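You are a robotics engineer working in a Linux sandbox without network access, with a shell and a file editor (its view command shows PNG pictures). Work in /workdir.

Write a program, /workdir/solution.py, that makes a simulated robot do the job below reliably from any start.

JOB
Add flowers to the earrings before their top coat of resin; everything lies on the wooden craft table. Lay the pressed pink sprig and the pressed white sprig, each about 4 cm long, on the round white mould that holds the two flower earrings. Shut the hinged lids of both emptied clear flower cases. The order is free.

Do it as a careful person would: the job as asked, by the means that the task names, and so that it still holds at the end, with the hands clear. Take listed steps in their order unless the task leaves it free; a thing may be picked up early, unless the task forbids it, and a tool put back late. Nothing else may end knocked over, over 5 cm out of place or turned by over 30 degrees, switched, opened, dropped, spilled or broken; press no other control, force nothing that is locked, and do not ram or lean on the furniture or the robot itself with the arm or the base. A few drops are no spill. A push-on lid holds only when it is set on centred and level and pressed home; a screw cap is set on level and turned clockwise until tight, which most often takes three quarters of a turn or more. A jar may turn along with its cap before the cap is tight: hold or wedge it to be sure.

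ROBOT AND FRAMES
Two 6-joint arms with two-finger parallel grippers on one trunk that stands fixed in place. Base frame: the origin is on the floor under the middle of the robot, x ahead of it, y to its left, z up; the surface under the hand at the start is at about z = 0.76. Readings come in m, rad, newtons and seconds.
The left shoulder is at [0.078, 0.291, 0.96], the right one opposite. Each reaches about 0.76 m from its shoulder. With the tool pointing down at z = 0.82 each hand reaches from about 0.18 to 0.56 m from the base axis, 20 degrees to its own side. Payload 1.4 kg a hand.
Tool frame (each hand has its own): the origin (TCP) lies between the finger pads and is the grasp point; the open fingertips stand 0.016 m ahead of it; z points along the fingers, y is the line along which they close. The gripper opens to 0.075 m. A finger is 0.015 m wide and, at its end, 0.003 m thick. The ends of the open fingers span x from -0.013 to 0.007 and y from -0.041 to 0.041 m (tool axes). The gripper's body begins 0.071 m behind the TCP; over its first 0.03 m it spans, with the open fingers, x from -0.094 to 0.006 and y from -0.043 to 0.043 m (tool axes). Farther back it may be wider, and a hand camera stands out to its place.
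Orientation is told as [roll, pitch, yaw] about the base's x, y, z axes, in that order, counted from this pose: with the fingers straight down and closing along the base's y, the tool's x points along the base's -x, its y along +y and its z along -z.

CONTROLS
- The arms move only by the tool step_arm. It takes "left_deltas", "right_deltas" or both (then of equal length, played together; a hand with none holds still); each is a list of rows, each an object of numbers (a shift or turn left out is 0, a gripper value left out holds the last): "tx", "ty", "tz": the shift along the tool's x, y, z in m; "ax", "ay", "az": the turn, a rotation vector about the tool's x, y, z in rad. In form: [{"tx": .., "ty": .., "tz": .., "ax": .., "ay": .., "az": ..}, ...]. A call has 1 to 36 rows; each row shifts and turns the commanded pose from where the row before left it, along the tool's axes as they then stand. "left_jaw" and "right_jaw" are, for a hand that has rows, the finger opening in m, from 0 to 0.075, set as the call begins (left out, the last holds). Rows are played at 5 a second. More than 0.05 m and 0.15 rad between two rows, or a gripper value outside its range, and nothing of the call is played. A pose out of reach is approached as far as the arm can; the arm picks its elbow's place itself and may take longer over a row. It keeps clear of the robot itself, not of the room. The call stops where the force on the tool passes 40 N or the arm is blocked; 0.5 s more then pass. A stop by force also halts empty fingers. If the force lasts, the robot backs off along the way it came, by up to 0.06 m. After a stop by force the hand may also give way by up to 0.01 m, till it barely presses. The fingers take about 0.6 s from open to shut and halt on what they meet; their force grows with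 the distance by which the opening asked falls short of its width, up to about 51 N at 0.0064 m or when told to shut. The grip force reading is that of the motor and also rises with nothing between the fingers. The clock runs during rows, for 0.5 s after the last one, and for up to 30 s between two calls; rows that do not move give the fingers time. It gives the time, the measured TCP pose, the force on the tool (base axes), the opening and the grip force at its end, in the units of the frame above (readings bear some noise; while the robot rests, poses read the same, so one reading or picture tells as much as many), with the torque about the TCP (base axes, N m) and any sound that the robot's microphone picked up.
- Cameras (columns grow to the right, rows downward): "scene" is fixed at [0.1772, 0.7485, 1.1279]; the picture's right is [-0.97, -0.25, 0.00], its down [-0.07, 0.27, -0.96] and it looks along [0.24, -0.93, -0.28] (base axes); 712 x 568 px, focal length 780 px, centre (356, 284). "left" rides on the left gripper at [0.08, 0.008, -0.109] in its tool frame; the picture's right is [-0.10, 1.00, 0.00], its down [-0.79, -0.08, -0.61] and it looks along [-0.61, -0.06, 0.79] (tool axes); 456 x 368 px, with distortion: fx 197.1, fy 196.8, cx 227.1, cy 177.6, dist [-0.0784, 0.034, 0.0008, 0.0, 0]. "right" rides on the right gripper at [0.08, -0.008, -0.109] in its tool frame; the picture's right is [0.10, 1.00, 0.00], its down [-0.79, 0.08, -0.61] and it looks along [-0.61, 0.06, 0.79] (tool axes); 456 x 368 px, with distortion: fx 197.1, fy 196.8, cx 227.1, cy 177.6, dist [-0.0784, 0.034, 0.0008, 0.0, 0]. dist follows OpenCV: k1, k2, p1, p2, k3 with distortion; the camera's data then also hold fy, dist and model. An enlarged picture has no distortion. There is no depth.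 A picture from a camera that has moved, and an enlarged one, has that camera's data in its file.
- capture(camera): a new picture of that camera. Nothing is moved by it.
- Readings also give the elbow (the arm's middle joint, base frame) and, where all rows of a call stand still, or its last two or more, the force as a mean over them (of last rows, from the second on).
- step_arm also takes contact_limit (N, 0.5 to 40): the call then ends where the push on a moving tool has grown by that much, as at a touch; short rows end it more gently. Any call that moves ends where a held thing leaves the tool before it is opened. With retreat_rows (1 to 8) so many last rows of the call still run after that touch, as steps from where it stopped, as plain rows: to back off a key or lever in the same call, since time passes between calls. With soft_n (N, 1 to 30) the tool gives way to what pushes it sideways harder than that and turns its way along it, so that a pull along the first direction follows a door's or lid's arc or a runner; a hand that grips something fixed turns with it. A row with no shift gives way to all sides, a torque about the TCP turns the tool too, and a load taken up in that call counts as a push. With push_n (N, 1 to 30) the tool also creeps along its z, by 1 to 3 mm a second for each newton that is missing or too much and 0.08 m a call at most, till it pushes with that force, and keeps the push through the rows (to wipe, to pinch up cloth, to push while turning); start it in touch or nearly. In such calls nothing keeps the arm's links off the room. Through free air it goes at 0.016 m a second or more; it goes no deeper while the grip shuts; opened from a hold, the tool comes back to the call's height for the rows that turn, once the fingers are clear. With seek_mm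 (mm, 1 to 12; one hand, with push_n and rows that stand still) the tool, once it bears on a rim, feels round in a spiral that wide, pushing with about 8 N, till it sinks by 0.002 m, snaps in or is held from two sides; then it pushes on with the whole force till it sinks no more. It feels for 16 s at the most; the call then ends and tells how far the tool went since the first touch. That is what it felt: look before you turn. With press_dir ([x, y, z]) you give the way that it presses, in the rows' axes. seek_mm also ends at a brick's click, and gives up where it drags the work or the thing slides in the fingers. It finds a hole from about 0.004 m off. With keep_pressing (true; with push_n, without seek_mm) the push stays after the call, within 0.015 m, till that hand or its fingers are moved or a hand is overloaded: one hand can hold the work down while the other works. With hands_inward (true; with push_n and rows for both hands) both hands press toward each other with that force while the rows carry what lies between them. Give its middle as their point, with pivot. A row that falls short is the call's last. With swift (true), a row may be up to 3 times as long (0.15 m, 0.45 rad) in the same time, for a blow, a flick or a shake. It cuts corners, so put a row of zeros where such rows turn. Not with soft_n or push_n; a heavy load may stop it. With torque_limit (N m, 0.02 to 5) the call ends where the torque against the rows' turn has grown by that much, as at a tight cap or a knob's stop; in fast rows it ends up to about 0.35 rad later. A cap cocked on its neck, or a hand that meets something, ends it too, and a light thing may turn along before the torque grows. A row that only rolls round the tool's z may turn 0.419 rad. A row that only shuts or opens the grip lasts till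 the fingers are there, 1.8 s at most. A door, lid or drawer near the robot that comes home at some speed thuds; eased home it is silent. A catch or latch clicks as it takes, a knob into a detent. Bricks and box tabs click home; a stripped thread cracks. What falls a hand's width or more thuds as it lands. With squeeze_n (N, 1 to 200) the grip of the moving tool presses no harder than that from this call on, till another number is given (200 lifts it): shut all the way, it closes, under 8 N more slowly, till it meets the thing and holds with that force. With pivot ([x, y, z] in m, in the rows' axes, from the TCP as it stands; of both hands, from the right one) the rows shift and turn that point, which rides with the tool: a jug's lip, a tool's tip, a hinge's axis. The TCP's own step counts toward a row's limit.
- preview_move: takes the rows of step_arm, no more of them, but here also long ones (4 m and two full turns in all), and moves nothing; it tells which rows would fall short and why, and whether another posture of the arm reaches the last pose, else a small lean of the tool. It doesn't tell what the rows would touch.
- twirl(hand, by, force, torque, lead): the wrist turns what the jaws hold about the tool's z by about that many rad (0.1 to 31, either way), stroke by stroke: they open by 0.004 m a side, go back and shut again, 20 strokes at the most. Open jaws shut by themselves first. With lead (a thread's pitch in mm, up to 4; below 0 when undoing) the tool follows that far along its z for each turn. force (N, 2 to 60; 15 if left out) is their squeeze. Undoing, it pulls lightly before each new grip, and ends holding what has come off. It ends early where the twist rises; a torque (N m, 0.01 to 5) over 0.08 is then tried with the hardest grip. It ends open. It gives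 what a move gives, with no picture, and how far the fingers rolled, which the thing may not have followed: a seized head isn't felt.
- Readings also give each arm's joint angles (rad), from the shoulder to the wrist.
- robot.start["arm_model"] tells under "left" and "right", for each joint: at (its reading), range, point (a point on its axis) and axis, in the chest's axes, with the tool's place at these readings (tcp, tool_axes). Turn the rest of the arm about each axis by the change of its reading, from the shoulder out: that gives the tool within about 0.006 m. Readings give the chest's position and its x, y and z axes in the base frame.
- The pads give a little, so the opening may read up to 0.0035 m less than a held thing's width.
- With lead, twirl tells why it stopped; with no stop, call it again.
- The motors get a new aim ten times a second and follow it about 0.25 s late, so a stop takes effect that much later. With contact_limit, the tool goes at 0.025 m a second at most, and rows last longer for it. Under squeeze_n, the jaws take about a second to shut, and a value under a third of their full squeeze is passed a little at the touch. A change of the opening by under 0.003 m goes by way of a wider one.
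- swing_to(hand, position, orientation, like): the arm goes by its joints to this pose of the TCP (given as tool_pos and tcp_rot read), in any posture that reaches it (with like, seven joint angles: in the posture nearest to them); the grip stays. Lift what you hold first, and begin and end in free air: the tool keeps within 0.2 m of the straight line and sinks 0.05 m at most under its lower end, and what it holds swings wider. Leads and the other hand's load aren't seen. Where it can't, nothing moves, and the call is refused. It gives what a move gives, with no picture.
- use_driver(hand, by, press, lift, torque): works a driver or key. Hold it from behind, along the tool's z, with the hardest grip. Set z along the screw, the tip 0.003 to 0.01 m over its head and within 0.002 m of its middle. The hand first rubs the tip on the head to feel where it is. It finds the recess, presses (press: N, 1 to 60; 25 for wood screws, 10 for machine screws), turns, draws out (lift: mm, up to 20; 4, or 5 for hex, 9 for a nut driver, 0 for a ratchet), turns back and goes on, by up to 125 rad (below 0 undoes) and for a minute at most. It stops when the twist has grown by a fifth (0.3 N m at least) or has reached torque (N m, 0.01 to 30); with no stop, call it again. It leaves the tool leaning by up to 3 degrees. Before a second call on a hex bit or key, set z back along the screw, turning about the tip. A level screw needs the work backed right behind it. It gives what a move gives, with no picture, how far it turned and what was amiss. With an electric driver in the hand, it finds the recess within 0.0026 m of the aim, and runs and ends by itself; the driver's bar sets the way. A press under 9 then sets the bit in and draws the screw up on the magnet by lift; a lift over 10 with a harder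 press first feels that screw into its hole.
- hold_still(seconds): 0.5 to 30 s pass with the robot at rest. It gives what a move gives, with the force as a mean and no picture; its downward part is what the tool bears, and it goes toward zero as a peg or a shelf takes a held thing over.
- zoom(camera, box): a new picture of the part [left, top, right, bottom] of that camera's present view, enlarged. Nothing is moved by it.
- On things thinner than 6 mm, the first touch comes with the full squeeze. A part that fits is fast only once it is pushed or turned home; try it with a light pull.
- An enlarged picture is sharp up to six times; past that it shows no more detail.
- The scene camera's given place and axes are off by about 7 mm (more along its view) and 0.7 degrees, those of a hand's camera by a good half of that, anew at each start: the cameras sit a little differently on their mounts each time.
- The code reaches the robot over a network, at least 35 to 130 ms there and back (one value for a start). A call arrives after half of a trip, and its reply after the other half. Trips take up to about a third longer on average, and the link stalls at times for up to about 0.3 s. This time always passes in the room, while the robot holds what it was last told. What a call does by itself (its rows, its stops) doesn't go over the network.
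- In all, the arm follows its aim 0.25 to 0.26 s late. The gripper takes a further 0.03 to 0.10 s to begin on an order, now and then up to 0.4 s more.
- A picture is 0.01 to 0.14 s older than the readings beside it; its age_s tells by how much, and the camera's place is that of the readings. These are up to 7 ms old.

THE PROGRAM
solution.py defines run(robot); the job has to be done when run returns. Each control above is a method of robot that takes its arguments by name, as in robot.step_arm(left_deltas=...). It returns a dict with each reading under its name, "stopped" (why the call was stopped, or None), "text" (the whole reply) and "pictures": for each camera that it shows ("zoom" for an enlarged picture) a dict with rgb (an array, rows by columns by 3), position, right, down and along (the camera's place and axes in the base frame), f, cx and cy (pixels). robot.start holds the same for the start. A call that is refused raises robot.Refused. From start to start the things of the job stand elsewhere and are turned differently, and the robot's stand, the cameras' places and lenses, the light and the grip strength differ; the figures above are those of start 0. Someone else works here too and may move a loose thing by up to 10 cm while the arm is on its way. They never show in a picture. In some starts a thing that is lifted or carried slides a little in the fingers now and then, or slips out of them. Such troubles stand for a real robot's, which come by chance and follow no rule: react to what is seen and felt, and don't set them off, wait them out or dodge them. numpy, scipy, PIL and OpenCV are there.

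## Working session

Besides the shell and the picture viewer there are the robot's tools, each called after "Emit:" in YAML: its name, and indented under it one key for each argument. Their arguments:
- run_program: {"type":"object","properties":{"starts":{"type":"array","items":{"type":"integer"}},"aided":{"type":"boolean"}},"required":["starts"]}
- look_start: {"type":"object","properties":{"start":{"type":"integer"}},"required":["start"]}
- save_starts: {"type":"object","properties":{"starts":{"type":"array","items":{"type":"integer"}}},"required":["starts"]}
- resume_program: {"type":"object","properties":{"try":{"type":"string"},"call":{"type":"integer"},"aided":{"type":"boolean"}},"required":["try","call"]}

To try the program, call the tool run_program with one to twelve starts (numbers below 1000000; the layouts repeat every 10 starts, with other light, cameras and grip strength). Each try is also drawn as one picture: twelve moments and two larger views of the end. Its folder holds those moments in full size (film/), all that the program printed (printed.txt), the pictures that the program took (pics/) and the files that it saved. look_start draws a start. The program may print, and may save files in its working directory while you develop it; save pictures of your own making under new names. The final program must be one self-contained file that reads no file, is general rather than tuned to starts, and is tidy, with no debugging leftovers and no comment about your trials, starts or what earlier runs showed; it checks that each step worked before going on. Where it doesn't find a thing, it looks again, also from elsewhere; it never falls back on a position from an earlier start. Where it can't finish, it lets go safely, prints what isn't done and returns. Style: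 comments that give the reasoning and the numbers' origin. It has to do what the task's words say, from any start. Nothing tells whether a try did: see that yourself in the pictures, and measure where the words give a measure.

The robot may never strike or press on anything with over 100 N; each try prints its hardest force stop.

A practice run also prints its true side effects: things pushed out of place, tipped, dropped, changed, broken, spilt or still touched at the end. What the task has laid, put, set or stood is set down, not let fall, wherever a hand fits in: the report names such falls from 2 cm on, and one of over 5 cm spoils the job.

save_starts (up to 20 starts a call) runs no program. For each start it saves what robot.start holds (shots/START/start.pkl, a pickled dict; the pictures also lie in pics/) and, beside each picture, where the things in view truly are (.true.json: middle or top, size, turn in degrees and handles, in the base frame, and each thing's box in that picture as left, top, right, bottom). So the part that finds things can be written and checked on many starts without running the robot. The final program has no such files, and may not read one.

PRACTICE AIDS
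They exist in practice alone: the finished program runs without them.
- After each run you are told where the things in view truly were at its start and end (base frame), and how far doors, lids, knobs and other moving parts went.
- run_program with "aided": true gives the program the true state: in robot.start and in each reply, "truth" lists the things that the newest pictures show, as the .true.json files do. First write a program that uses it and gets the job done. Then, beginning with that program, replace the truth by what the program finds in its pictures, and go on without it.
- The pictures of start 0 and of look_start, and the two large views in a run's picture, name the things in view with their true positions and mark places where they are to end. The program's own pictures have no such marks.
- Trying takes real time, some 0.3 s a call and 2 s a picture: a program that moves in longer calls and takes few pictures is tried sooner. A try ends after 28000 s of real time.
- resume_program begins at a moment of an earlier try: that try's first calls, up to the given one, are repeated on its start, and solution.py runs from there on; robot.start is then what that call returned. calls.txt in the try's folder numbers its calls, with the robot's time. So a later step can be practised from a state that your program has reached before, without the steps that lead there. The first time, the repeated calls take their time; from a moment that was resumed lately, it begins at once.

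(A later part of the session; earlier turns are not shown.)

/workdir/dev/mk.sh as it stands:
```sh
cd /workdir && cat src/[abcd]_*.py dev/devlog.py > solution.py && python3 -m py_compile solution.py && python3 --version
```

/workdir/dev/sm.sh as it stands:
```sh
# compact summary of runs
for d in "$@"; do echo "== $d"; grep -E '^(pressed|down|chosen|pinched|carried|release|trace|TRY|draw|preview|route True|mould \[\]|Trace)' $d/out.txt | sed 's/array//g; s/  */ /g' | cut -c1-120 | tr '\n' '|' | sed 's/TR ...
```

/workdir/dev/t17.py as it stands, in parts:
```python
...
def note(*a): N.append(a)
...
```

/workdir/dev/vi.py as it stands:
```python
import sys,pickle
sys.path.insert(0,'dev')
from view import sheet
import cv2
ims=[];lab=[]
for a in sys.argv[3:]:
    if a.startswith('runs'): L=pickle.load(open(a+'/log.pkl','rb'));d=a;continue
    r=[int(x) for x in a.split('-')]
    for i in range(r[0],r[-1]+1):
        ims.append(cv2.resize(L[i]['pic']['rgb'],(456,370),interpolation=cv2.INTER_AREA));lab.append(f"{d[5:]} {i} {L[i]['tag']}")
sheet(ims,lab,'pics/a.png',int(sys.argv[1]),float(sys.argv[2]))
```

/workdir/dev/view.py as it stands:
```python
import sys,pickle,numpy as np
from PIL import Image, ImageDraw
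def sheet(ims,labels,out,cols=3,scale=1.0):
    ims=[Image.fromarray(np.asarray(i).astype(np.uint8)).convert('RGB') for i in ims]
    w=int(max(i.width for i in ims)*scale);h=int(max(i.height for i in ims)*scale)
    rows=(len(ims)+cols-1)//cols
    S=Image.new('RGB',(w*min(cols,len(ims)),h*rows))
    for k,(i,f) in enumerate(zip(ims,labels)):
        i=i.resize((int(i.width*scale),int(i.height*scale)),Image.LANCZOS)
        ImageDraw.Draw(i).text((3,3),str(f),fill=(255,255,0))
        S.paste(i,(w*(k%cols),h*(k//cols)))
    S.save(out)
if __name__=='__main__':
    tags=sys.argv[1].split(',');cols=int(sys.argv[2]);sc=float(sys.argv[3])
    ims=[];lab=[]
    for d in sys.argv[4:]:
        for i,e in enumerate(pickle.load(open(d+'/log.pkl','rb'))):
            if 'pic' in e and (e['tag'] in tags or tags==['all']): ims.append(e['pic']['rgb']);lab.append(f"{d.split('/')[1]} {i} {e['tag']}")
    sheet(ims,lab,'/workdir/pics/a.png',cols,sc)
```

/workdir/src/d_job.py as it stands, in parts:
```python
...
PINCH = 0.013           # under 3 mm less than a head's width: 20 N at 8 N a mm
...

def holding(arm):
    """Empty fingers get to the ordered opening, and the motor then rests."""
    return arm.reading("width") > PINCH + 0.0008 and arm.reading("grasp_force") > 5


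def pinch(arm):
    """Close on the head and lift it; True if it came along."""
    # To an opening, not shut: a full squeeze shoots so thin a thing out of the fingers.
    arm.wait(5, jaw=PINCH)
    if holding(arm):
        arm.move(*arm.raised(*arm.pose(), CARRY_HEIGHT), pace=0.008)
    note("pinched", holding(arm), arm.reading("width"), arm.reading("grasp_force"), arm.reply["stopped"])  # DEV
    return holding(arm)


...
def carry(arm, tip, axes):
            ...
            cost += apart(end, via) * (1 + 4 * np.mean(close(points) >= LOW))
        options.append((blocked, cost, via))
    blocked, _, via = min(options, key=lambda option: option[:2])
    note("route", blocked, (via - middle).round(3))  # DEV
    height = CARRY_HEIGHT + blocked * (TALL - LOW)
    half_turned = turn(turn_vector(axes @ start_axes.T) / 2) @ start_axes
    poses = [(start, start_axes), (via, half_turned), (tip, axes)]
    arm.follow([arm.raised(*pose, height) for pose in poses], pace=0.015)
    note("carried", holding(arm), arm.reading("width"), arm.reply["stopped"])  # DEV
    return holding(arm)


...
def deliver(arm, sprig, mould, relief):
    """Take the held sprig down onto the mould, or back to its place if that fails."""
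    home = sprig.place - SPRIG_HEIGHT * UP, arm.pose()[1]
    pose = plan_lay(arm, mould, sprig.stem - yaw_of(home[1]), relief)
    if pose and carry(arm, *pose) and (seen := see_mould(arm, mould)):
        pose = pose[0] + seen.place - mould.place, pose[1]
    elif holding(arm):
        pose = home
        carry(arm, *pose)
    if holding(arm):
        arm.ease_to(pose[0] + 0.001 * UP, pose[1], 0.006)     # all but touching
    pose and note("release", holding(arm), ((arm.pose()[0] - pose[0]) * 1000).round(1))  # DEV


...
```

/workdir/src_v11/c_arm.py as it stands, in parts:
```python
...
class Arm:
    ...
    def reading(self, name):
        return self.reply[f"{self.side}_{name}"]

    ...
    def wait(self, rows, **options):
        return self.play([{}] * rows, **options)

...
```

Emit:
run_program:
  starts: [0,2,3,5]
  aided: true

```text
start 0: the program ran to its end; ended at 307 s after 289 calls; force stops 0; side effects: none; picture: runs/015_start0/film.png
truly, at the start (base frame, m): pressed sprig middle [0.289, -0.282, 0.761], turned -4.0 degrees; round silicone mould middle [0.5, -0.3, 0.765], turned -90.0 degrees; pressed sprig middle [0.441, -0.214, 0.761], turned 122.0 degrees; pink flower case lid middle [0.49, 0.105, 0.803], turned to 110.0 degrees (shut 0.0, open 125.0); white flower case lid middle [0.485, 0.205, 0.803], turned to 110.0 degrees (shut 0.0, open 125.0); tweezers middle [0.47, -0.078, 0.764], turned 7.0 degrees; tweezer leaf middle [0.461, -0.074, 0.764], turned to -0.0 degrees (shut 0.0, open 5.0); flower dish middle [0.455, -0.005, 0.767], turned -90.0 degrees; white flower case middle [0.445, 0.205, 0.767], turned -90.0 degrees; pink flower case middle [0.45, 0.105, 0.767], turned -90.0 degrees; agate palette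 middle [0.507, -0.219, 0.763], turned -90.0 degrees; flower earring middle [0.505, -0.282, 0.769], turned -90.0 degrees; teardrop mould middle [0.48, 0.31, 0.764], turned -90.0 degrees; flower earring middle [0.502, -0.318, 0.769], turned -90.0 degrees; nozzle collar middle [0.565, -0.301, 0.779], turned 48.0 degrees; silicone spatula middle [0.581, 0.317, 0.764], turned -20.0 degrees
truly, at the end (base frame, m): pressed sprig middle [0.482, -0.302, 0.774], turned -8.0 degrees; round silicone mould middle [0.512, -0.296, 0.765], turned -89.0 degrees; pressed sprig middle [0.491, -0.315, 0.772], turned 135.0 degrees; pink flower case lid middle [0.49, 0.105, 0.803], turned to 110.0 degrees (shut 0.0, open 125.0); white flower case lid middle [0.485, 0.205, 0.803], turned to 110.0 degrees (shut 0.0, open 125.0); teardrop mould middle [0.48, 0.31, 0.764], turned -90.0 degrees; white flower case middle [0.445, 0.205, 0.767], turned -90.0 degrees; flower earring middle [0.514, -0.314, 0.769], turned -89.0 degrees; pointed cap middle [0.47, -0.465, 0.784], turned -90.0 degrees; flower earring middle [0.516, -0.278, 0.769], turned -89.0 degrees; agate palette middle [0.507, -0.219, 0.763], turned -90.0 degrees; pink flower case middle [0.45, 0.105, 0.767], turned -90.0 degrees; nozzle collar middle [0.565, -0.301, 0.779], turned 48.0 degrees; tweezers middle [0.47, -0.078, 0.764], turned 7.0 degrees; silicone spatula middle [0.581, 0.317, 0.764], turned -20.0 degrees; tweezer leaf middle [0.461, -0.074, 0.764], turned to -0.0 degrees (shut 0.0, open 5.0)
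truly, parts that move: pink flower case lid turns from 0 (shut) to 125 (open) degrees: 110 at the start, 110 to 110 on the way, 110 at the end; white flower case lid turns from 0 (shut) to 125 (open) degrees: 110 at the start, 110 to 110 on the way, 110 at the end; tweezer leaf turns from 0 (shut) to 5 (open) degrees: -0 at the start, -0 to -0 on the way, -0 at the end; torch button slides from 0 (shut) to 2 (open) mm: -0 at the start, -0 to -0 on the way, -0 at the end; stop key slides from 0 (shut) to 2 (open) mm: -0 at the start, -0 to -0 on the way, -0 at the end; two minute key slides from 0 (shut) to 2 (open) mm: -0 at the start, -0 to -0 on the way, -0 at the end; sixty second key slides from 0 (shut) to 2 (open) mm: -0 at the start, -0 to -0 on the way, -0 at the end
Not done: the pink sprig is not seen lying on the mould; the white sprig is not seen lying on the mould

start 2: the program ran to its end; ended at 245 s after 220 calls; force stops 0; side effects: none; picture: runs/015_start2/film.png
truly, at the start (base frame, m): pressed sprig middle [0.317, -0.283, 0.761], turned -140.0 degrees; round silicone mould middle [0.5, -0.3, 0.765], turned -90.0 degrees; pressed sprig middle [0.361, -0.273, 0.761], turned 5.0 degrees; pink flower case lid middle [0.49, 0.105, 0.803], turned to 110.0 degrees (shut 0.0, open 125.0); white flower case lid middle [0.485, 0.205, 0.803], turned to 110.0 degrees (shut 0.0, open 125.0); white flower case middle [0.445, 0.205, 0.767], turned -90.0 degrees; pink flower case middle [0.45, 0.105, 0.767], turned -90.0 degrees; tweezers middle [0.47, -0.078, 0.764], turned 7.0 degrees; tweezer leaf middle [0.461, -0.074, 0.764], turned to -0.0 degrees (shut 0.0, open 5.0); agate palette middle [0.507, -0.219, 0.763], turned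 -90.0 degrees; flower earring middle [0.505, -0.282, 0.769], turned -90.0 degrees; teardrop mould middle [0.48, 0.31, 0.764], turned -90.0 degrees; flower dish middle [0.455, -0.005, 0.767], turned -90.0 degrees; flower earring middle [0.502, -0.318, 0.769], turned -90.0 degrees; nozzle collar middle [0.565, -0.301, 0.779], turned 48.0 degrees; silicone spatula middle [0.581, 0.317, 0.764], turned -20.0 degrees
truly, at the end (base frame, m): pressed sprig middle [0.507, -0.29, 0.772], turned 149.0 degrees; round silicone mould middle [0.5, -0.3, 0.765], turned -90.0 degrees; pressed sprig middle [0.502, -0.314, 0.772], turned -176.0 degrees; pink flower case lid middle [0.49, 0.105, 0.803], turned to 110.0 degrees (shut 0.0, open 125.0); white flower case lid middle [0.485, 0.205, 0.803], turned to 110.0 degrees (shut 0.0, open 125.0); teardrop mould middle [0.48, 0.31, 0.764], turned -90.0 degrees; white flower case middle [0.445, 0.205, 0.767], turned -90.0 degrees; flower earring middle [0.502, -0.318, 0.769], turned -90.0 degrees; flower earring middle [0.505, -0.282, 0.769], turned -90.0 degrees; pointed cap middle [0.47, -0.465, 0.784], turned -90.0 degrees; agate palette middle [0.507, -0.219, 0.763], turned -90.0 degrees; nozzle collar middle [0.565, -0.301, 0.779], turned 48.0 degrees; pink flower case middle [0.45, 0.105, 0.767], turned -90.0 degrees; finished ring middle [0.465, -0.557, 0.765], turned -70.0 degrees; tweezers middle [0.47, -0.078, 0.764], turned 7.0 degrees; silicone spatula middle [0.581, 0.317, 0.764], turned -20.0 degrees
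truly, parts that move: pink flower case lid turns from 0 (shut) to 125 (open) degrees: 110 at the start, 110 to 110 on the way, 110 at the end; white flower case lid turns from 0 (shut) to 125 (open) degrees: 110 at the start, 110 to 110 on the way, 110 at the end; tweezer leaf turns from 0 (shut) to 5 (open) degrees: -0 at the start, -0 to -0 on the way, -0 at the end; stop key slides from 0 (shut) to 2 (open) mm: -0 at the start, -0 to -0 on the way, -0 at the end; two minute key slides from 0 (shut) to 2 (open) mm: -0 at the start, -0 to -0 on the way, -0 at the end; sixty second key slides from 0 (shut) to 2 (open) mm: -0 at the start, -0 to -0 on the way, -0 at the end
Done.

start 3: the program ran to its end; ended at 137 s after 124 calls; force stops 0; side effects: none; picture: runs/015_start3/film.png
truly, at the start (base frame, m): pressed sprig middle [0.384, -0.294, 0.761], turned 103.0 degrees; round silicone mould middle [0.5, -0.35, 0.765], turned -90.0 degrees; pressed sprig middle [0.271, -0.189, 0.761], turned 137.0 degrees; pink flower case lid middle [0.49, 0.055, 0.803], turned to 110.0 degrees (shut 0.0, open 125.0); white flower case lid middle [0.485, 0.155, 0.803], turned to 110.0 degrees (shut 0.0, open 125.0); pink flower case middle [0.45, 0.055, 0.767], turned -90.0 degrees; white flower case middle [0.445, 0.155, 0.767], turned -90.0 degrees; flower dish middle [0.455, -0.055, 0.767], turned -90.0 degrees; tweezer leaf middle [0.461, -0.124, 0.764], turned to -0.0 degrees (shut 0.0, open 5.0); tweezers middle [0.47, -0.128, 0.764], turned 7.0 degrees; teardrop mould middle [0.48, 0.26, 0.764], turned -90.0 degrees; agate palette middle [0.507, -0.269, 0.763], turned -90.0 degrees; flower earring middle [0.505, -0.332, 0.769], turned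 -90.0 degrees; silicone spatula middle [0.581, 0.267, 0.764], turned -20.0 degrees; flower earring middle [0.502, -0.368, 0.769], turned -90.0 degrees; thirty second key middle [0.698, 0.082, 0.847], slid to -0.0 (shut 0.0, open 0.002)
truly, at the end (base frame, m): pressed sprig middle [0.482, -0.359, 0.772], turned -170.0 degrees; round silicone mould middle [0.5, -0.35, 0.765], turned -90.0 degrees; pressed sprig middle [0.494, -0.338, 0.772], turned 23.0 degrees; pink flower case lid middle [0.49, 0.055, 0.803], turned to 110.0 degrees (shut 0.0, open 125.0); white flower case lid middle [0.485, 0.155, 0.803], turned to 110.0 degrees (shut 0.0, open 125.0); flower earring middle [0.505, -0.332, 0.769], turned -90.0 degrees; flower earring middle [0.502, -0.368, 0.769], turned -90.0 degrees; teardrop mould middle [0.48, 0.26, 0.764], turned -90.0 degrees; agate palette middle [0.507, -0.269, 0.763], turned -90.0 degrees; white flower case middle [0.445, 0.155, 0.767], turned -90.0 degrees; pointed cap middle [0.47, -0.515, 0.784], turned -90.0 degrees; tweezers middle [0.47, -0.128, 0.764], turned 7.0 degrees; tweezer leaf middle [0.461, -0.124, 0.764], turned to -0.0 degrees (shut 0.0, open 5.0); nozzle collar middle [0.565, -0.351, 0.779], turned 48.0 degrees; silicone spatula middle [0.581, 0.267, 0.764], turned -20.0 degrees; flower dish middle [0.455, -0.055, 0.767], turned -90.0 degrees
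truly, parts that move: pink flower case lid turns from 0 (shut) to 125 (open) degrees: 110 at the start, 110 to 110 on the way, 110 at the end; white flower case lid turns from 0 (shut) to 125 (open) degrees: 110 at the start, 110 to 110 on the way, 110 at the end; tweezer leaf turns from 0 (shut) to 5 (open) degrees: -0 at the start, -0 to -0 on the way, -0 at the end; thirty second key slides from 0 (shut) to 2 (open) mm: -0 at the start, -0 to -0 on the way, -0 at the end
Done.

start 5: the program ran to its end; ended at 225 s after 197 calls; force stops 0; side effects: none; picture: runs/015_start5/film.png
truly, at the start (base frame, m): pressed sprig middle [0.415, -0.008, 0.761], turned -43.0 degrees; round silicone mould middle [0.55, -0.25, 0.765], turned -90.0 degrees; pressed sprig middle [0.468, -0.242, 0.761], turned -81.0 degrees; pink flower case lid middle [0.54, 0.155, 0.803], turned to 110.0 degrees (shut 0.0, open 125.0); white flower case lid middle [0.535, 0.255, 0.803], turned to 110.0 degrees (shut 0.0, open 125.0); tweezers middle [0.52, -0.028, 0.764], turned 7.0 degrees; tweezer leaf middle [0.511, -0.024, 0.764], turned to -0.0 degrees (shut 0.0, open 5.0); flower dish middle [0.505, 0.045, 0.767], turned -90.0 degrees; pink flower case middle [0.5, 0.155, 0.767], turned -90.0 degrees; agate palette middle [0.557, -0.169, 0.763], turned -90.0 degrees; white flower case middle [0.495, 0.255, 0.767], turned -90.0 degrees; flower earring middle [0.555, -0.232, 0.769], turned -90.0 degrees; flower earring middle [0.552, -0.268, 0.769], turned -90.0 degrees; nozzle collar middle [0.615, -0.251, 0.779], turned 48.0 degrees; teardrop mould middle [0.53, 0.36, 0.764], turned -90.0 degrees; pointed cap middle [0.52, -0.415, 0.784], turned -90.0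 degrees
truly, at the end (base frame, m): pressed sprig middle [0.539, -0.259, 0.772], turned -49.0 degrees; round silicone mould middle [0.55, -0.25, 0.765], turned -90.0 degrees; pressed sprig middle [0.564, -0.246, 0.772], turned 117.0 degrees; pink flower case lid middle [0.54, 0.155, 0.803], turned to 110.0 degrees (shut 0.0, open 125.0); white flower case lid middle [0.535, 0.255, 0.803], turned to 110.0 degrees (shut 0.0, open 125.0); white flower case middle [0.495, 0.255, 0.767], turned -90.0 degrees; teardrop mould middle [0.53, 0.36, 0.764], turned -90.0 degrees; flower earring middle [0.552, -0.268, 0.769], turned -90.0 degrees; pink flower case middle [0.5, 0.155, 0.767], turned -90.0 degrees; flower earring middle [0.555, -0.232, 0.769], turned -90.0 degrees; finished ring middle [0.515, -0.507, 0.765], turned -70.0 degrees; agate palette middle [0.557, -0.169, 0.763], turned -90.0 degrees; trinket dish middle [0.515, -0.525, 0.767], turned -90.0 degrees; finished ring middle [0.515, -0.542, 0.765], turned -10.0 degrees; nozzle collar middle [0.615, -0.251, 0.779], turned 48.0 degrees; silicone spatula middle [0.631, 0.367, 0.764], turned -20.0 degrees
truly, parts that move: pink flower case lid turns from 0 (shut) to 125 (open) degrees: 110 at the start, 110 to 110 on the way, 110 at the end; white flower case lid turns from 0 (shut) to 125 (open) degrees: 110 at the start, 110 to 110 on the way, 110 at the end; tweezer leaf turns from 0 (shut) to 5 (open) degrees: -0 at the start, -0 to -0 on the way, -0 at the end
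Done.
```

```bash
cd /workdir && sh dev/sm.sh runs/015_* | sed 's/preview right hand would fall short[^|]*/PV/g; s/ lean 0.0//g' | cut -c1-260; for s in 0 2 5; do grep -E "  pic .* inspect" runs/015_start$s/out.txt | awk '{printf "%s ",$2}'; echo; done; python3 dev/vi.py 5 0.62 runs/015_start0 $(grep -E "  pic .* inspect" runs/015_start0/out.txt | awk '{print $2}' | head -15)
```

```text
== runs/015_start0

TRY pink 0 False|chosen 0.1 wrist -9|
TRY white 0 False|chosen 0.7 wrist -75|down True [-0.4 -0. 0.2]|pinched True 0.0157 19.6 None|chosen 0.0 wrist 2|
TRY-offset 0.037 129|carried True 0.0157 None|release True [2.3 0.5 0.3]|
TRY pink 1 False|chosen 2.1 wrist 22|down True [ 1.5 -0.4 -0.2]|pinched True 0.015 14.8 None|chosen 0.5 wrist 2|carried False 0.0129 None|release False [-0.1 0.5 27. ]|
TRY white 1 False|
TRY pink 2 True|draw in [ 0.05 0.013 -0. ]|chosen 0.0 wrist 0|down True [ 0.5 -0.4 1. ]|
TRY pink 3 True|draw in [ 0.04 0.014 -0. ]|chosen 0.0 wrist 0|down True [0.1 0.1 0.8]|
TRY pink 4 True|draw in [ 0.038 0.014 -0. ]|chosen 0.0 wrist 0|down True [ 1.4 -0.6 0.9]|
TRY pink 5 True|draw in [ 0.035 0.011 -0. ]|chosen 0.0 wrist 0|down True [-0.3 0. 1.3]|
TRY pink 6 True|draw in [ 0.03 0.005 -0. ]|chosen 0.0 wrist 0|down True [ 0.2 -0.3 0.7]|
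== runs/015_start2

TRY pink 0 False|chosen 0.3 wrist 36|down True [ 0.3 0.5 -1.3]|pinched True 0.0159 21.3 None|chosen 0.0 wrist -2|
TRY-offset 0.048 71|carried True 0.0159 None|release True [0.7 1.1 1.8]|
TRY white 0 False|chosen 0.0 wrist -3|down True [ 1.7 0.5 -1.5]|pinched False 0.0127 0.4 None|
TRY pink 1 False|draw [-0.015 0.013 0. ]|chosen 0.5 wrist 60|down True [-0.3 1.3 -2.8]|
TRY white 1 False|chosen 0.4 wrist -48|down True [ 0.9 -0.3 -1. ]|pinched False 0.0166 0.3 None|
TRY pink 2 False|chosen 0.3 wrist 31|down True [ 0.4 -0.6 -1.7]|pinched True 0.015 13.3 None|chosen 0.0 wrist -2|carried False 0.013 None|release False [-1.9 0.2 25.1]|
TRY white 2 False|chosen 0.4 wrist -48|down True [ 0.3 0. -1.4]|pinched True 0.0157 21.5 None|chosen 0.0 wrist 2|carried True 0.0157 None|release True [ 0.2 -2.4 1.4]|
TRY pink 3 False|chosen 3.7 wrist 90|down True [ 1. -0. -1.5]|pinched True 0.015 15.0 None|chosen 0.0 wrist -3|carried True 0.015 None|release True [ 0.1 -0.9 0.7]|
== runs/015_start3

TRY pink 0 False|chosen 0.7 wrist -82|down True [ 0. -1.8 -0.6]|pinched True 0.0159 24.2 None|chosen 0.0 wrist -2|
TRY-offset 0.03 38|carried True 0.0159 None|release True [ 0.1 -0.8 0.3]|
TRY white 0 False|chosen 0.7 wrist -78|
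TRY white 1 False|chosen 0.5 wrist -61|down True [ 0.5 -0.3 0.2]|pinched True 0.0158 24.5 None|chosen 0.0 wrist -2|carried False 0.0127 None|release False [ 0.7 -3. 23.9]|
TRY white 2 False|chosen 2.9 wrist 114|down True [-0.3 -0.2 -0. ]|pinched True 0.0149 18.9 None|chosen 0.2 wrist -2|carried True 0.0149 None|release True [ 1. -1.1 1.7]|
== runs/015_start5

TRY pink 0 False|chosen 0.7 wrist -82|down True [-0.3 -1.7 2.4]|pinched True 0.0156 33.3 None|chosen 1.0 wrist -88|
TRY-offset 0.044 122|carried True 0.0156 None|release True [ 1.6 -0.2 0.2]|
TRY white 0 False|chosen 0.8 wrist -89|down True [ 0.8 -0.9 -0.2]|pinched True 0.0146 21.1 None|chosen 1.0 wrist -88|carried False 0.0124 None|release False [-1.1 3.2 22. ]|
TRY pink 1 False|draw [-0.02 0.035 0. ]|chosen 0.8 wrist -90|down True [-0. -1.4 -1.8]|
TRY white 1 False|chosen 0.2 wrist -27|down True [ 1.2 -0. 1.6]|pinched False 0.0131 1.0 None|
TRY pink 2 False|chosen 3.6 wrist 84|down True [ 1.2 -0.3 0.4]|pinched True 0.0155 27.7 None|chosen 0.8 wrist 92|carried True 0.0155 None|release True [-0. 1.9 0.4]|
TRY white 2 False|chosen 0.2 wrist -23|down True [0.3 1.1 0.1]|pinched True 0.0156 27.2 None|chosen 1.4 wrist 103|carried True 0.0156 None|release True [-1.5 1.3 1.3]|
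12 18 25 34 87 91 95 99 103 107 
12 19 25 30 40 49 58 64 
12 19 26 32 40 47 54 
```

View /workdir/pics/a.png

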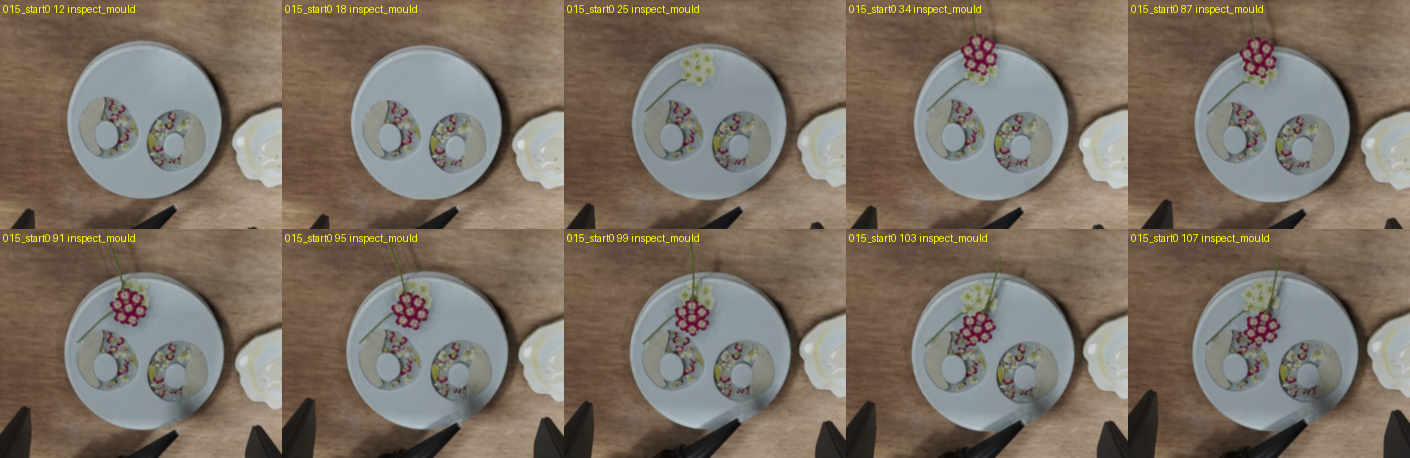

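```bash
cd /workdir && grep -A22 "^TRY pink 0" runs/015_start0/out.txt | grep -E "^sprig|pic" | head -6; grep -A22 "^TRY pink 1" runs/015_start0/out.txt | grep -E "^sprig" | head -2; grep -E "^sprig white|^TRY w|pic.*come" runs/015_start3/out.txt | head -9; echo; grep -E "^sprig white|^TRY w|mv pinch|pic.*come|^down|mv bear" runs/015_start2/out.txt | cut -c1-190 | sed -n '7,34p'
```

```text
  pic 13 look_closer
sprig pink [ 0.3125 -0.2842  0.761 ] 0.21 175 0.138
  pic 14 search
  pic 15 come_down_on
sprig pink [ 0.2957 -0.2774  0.761 ] 0.299 177 0.184
  pic 16 see_mould
sprig pink [ 0.2432 -0.2522  0.761 ] 0.199 181 0.134
sprig pink [ 0.2444 -0.2522  0.761 ] 0.261 182 0.18
  pic 15 come_down_on
TRY white 0 False
sprig white [ 0.2512 -0.1777  0.761 ] 0.052 314 0.135
  pic 22 come_down_on
TRY white 1 False
sprig white [ 0.2991 -0.2102  0.761 ] 0.055 319 0.128
  pic 30 come_down_on
sprig white [ 0.2995 -0.2102  0.761 ] 0.066 320 0.146
sprig white [ 0.4506 -0.3163  0.772 ] 0.048 327 0.07

TRY white 0 False
sprig white [ 0.3628 -0.2756  0.761 ] 0.053 182 0.157
  pic 22 come_down_on
sprig white [ 0.362 -0.276  0.761] 0.071 182 0.176
  mv bear_down r 70.5 tip [ 0.3646 -0.2758 -0.0012] lag [1.7 0.2 5.5] [ 0.  -0.6  0. ] F [-0.9, -1.3, 3.2] w 0.0236 0.1  
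  mv bear_down r 71.5 tip [ 0.3646 -0.2764 -0.0015] lag [ 1.7 -0.4  8.9] [ 0.  -0.6 -0.1] F [-0.4, -1.1, 4.9] w 0.0236 0.1  
down True [ 1.7  0.5 -1.5]
  mv pinch r 73.3 tip [ 0.3646 -0.2776 -0.0015] lag [ 1.7 -1.6  8.9] [ 0.  -0.6 -0.1] F [-0.84, 0.11, 5.12] w 0.0127 0.4  
  pic 27 come_down_on
  mv bear_down r 92.7 tip [ 0.4479 -0.2799  0.0026] lag [ 1.2 -1.7  6.2] [ 0.2 -0.6 -0.2] F [-1.5, -0.3, 2.5] w 0.0013 0.1  
  mv bear_down r 93.9 tip [ 0.4481 -0.2799  0.0004] lag [ 1.4 -1.7  8.3] [ 0.2 -0.7 -0.1] F [-0.4, 0.0, 3.3] w 0.0013 0.2  
  mv bear_down r 94.9 tip [ 0.4482 -0.2801  0.0002] lag [ 1.5 -1.9 10.3] [ 0.1 -0.6 -0.2] F [0.7, -0.2, 4.3] w 0.0013 0.1  
down True [-0.3  1.3 -2.8]
TRY white 1 False
sprig white [ 0.3134 -0.2749  0.761 ] 0.057 318 0.122
  pic 37 come_down_on
sprig white [ 0.3126 -0.2757  0.761 ] 0.072 319 0.147
  mv bear_down r 126.5 tip [ 0.3141 -0.277  -0.0007] lag [ 0.7 -0.7  4.5] [ 0.1 -0.6  0.2] F [0.2, 0.6, 4.1] w 0.0238 0.2  
  mv bear_down r 127.5 tip [ 0.3142 -0.2768 -0.001 ] lag [ 0.8 -0.5  7.6] [ 0.1 -0.6  0.2] F [-0.3, 0.6, 5.7] w 0.0238 0.0  
down True [ 0.9 -0.3 -1. ]
  mv pinch r 129.2 tip [ 0.312  -0.2782 -0.0013] lag [-1.3 -1.8  7.2] [-0.2 -0.1  0.2] F [-0.44, -0.12, 5.56] w 0.0155 21.7  
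  mv pinch r 131.1 tip [ 0.3066 -0.2787  0.0289] lag [-5.1 -0.5 -3.4] [-0.1  0.9 -0.2] F [0.1, 1.8, -2.2] w 0.0166 0.3  
  pic 45 come_down_on
  mv bear_down r 153.2 tip [ 0.432  -0.2626 -0.0015] lag [ 0.6 -0.6  7.2] [ 0.4 -0.8 -0.1] F [0.1, 0.6, 3.0] w 0.0236 0.1  
  mv bear_down r 154.4 tip [ 0.4322 -0.2623 -0.0017] lag [ 0.7 -0.3 11.5] [ 0.3 -0.8 -0.1] F [1.7, -0.2, 4.6] w 0.0236 0.2  
down True [ 0.4 -0.6 -1.7]
  mv pinch r 156.0 tip [ 0.4312 -0.2619 -0.0016] lag [-0.2  0.1 11.5] [ 0.3 -0.6 -0.1] F [-1.64, -0.7, 4.45] w 0.015 13.5  
  mv pinch r 157.8 tip [ 0.4248 -0.2627  0.0272] lag [-6.1 -0.8 -5.1] [ 0.1  1.1 -0.1] F [1.7, -0.2, -1.8] w 0.015 13.3  
```

```bash
cd /workdir && python3 - <<'EOF'
p='src/d_job.py'; s=open(p).read()
old=s[s.index("def holding(arm):"):s.index("def pinch(arm):")]
new='''def holding(arm):
    """Empty fingers get to the ordered opening, and the motor then rests."""
    def signs():
        return [arm.reading("width") > PINCH + 0.0008, arm.reading("grasp_force") > 5]

    if any(signs()) and not all(signs()):   # the fingers are still on the move
        arm.wait(3)
    return all(signs())


'''
s=s.replace(old,new)
s=s.replace('''note("pinched", holding(arm),''','''note("pinched",''').replace('''note("carried", holding(arm), arm.reading("width"),''','''note("carried", arm.reading("width"), arm.reading("grasp_force"),''').replace('''note("release", holding(arm),''','''note("release", arm.reading("grasp_force"),''')
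open(p,'w').write(s)
EOF
sh dev/mk.sh
```

```text
Python 3.13.15
```

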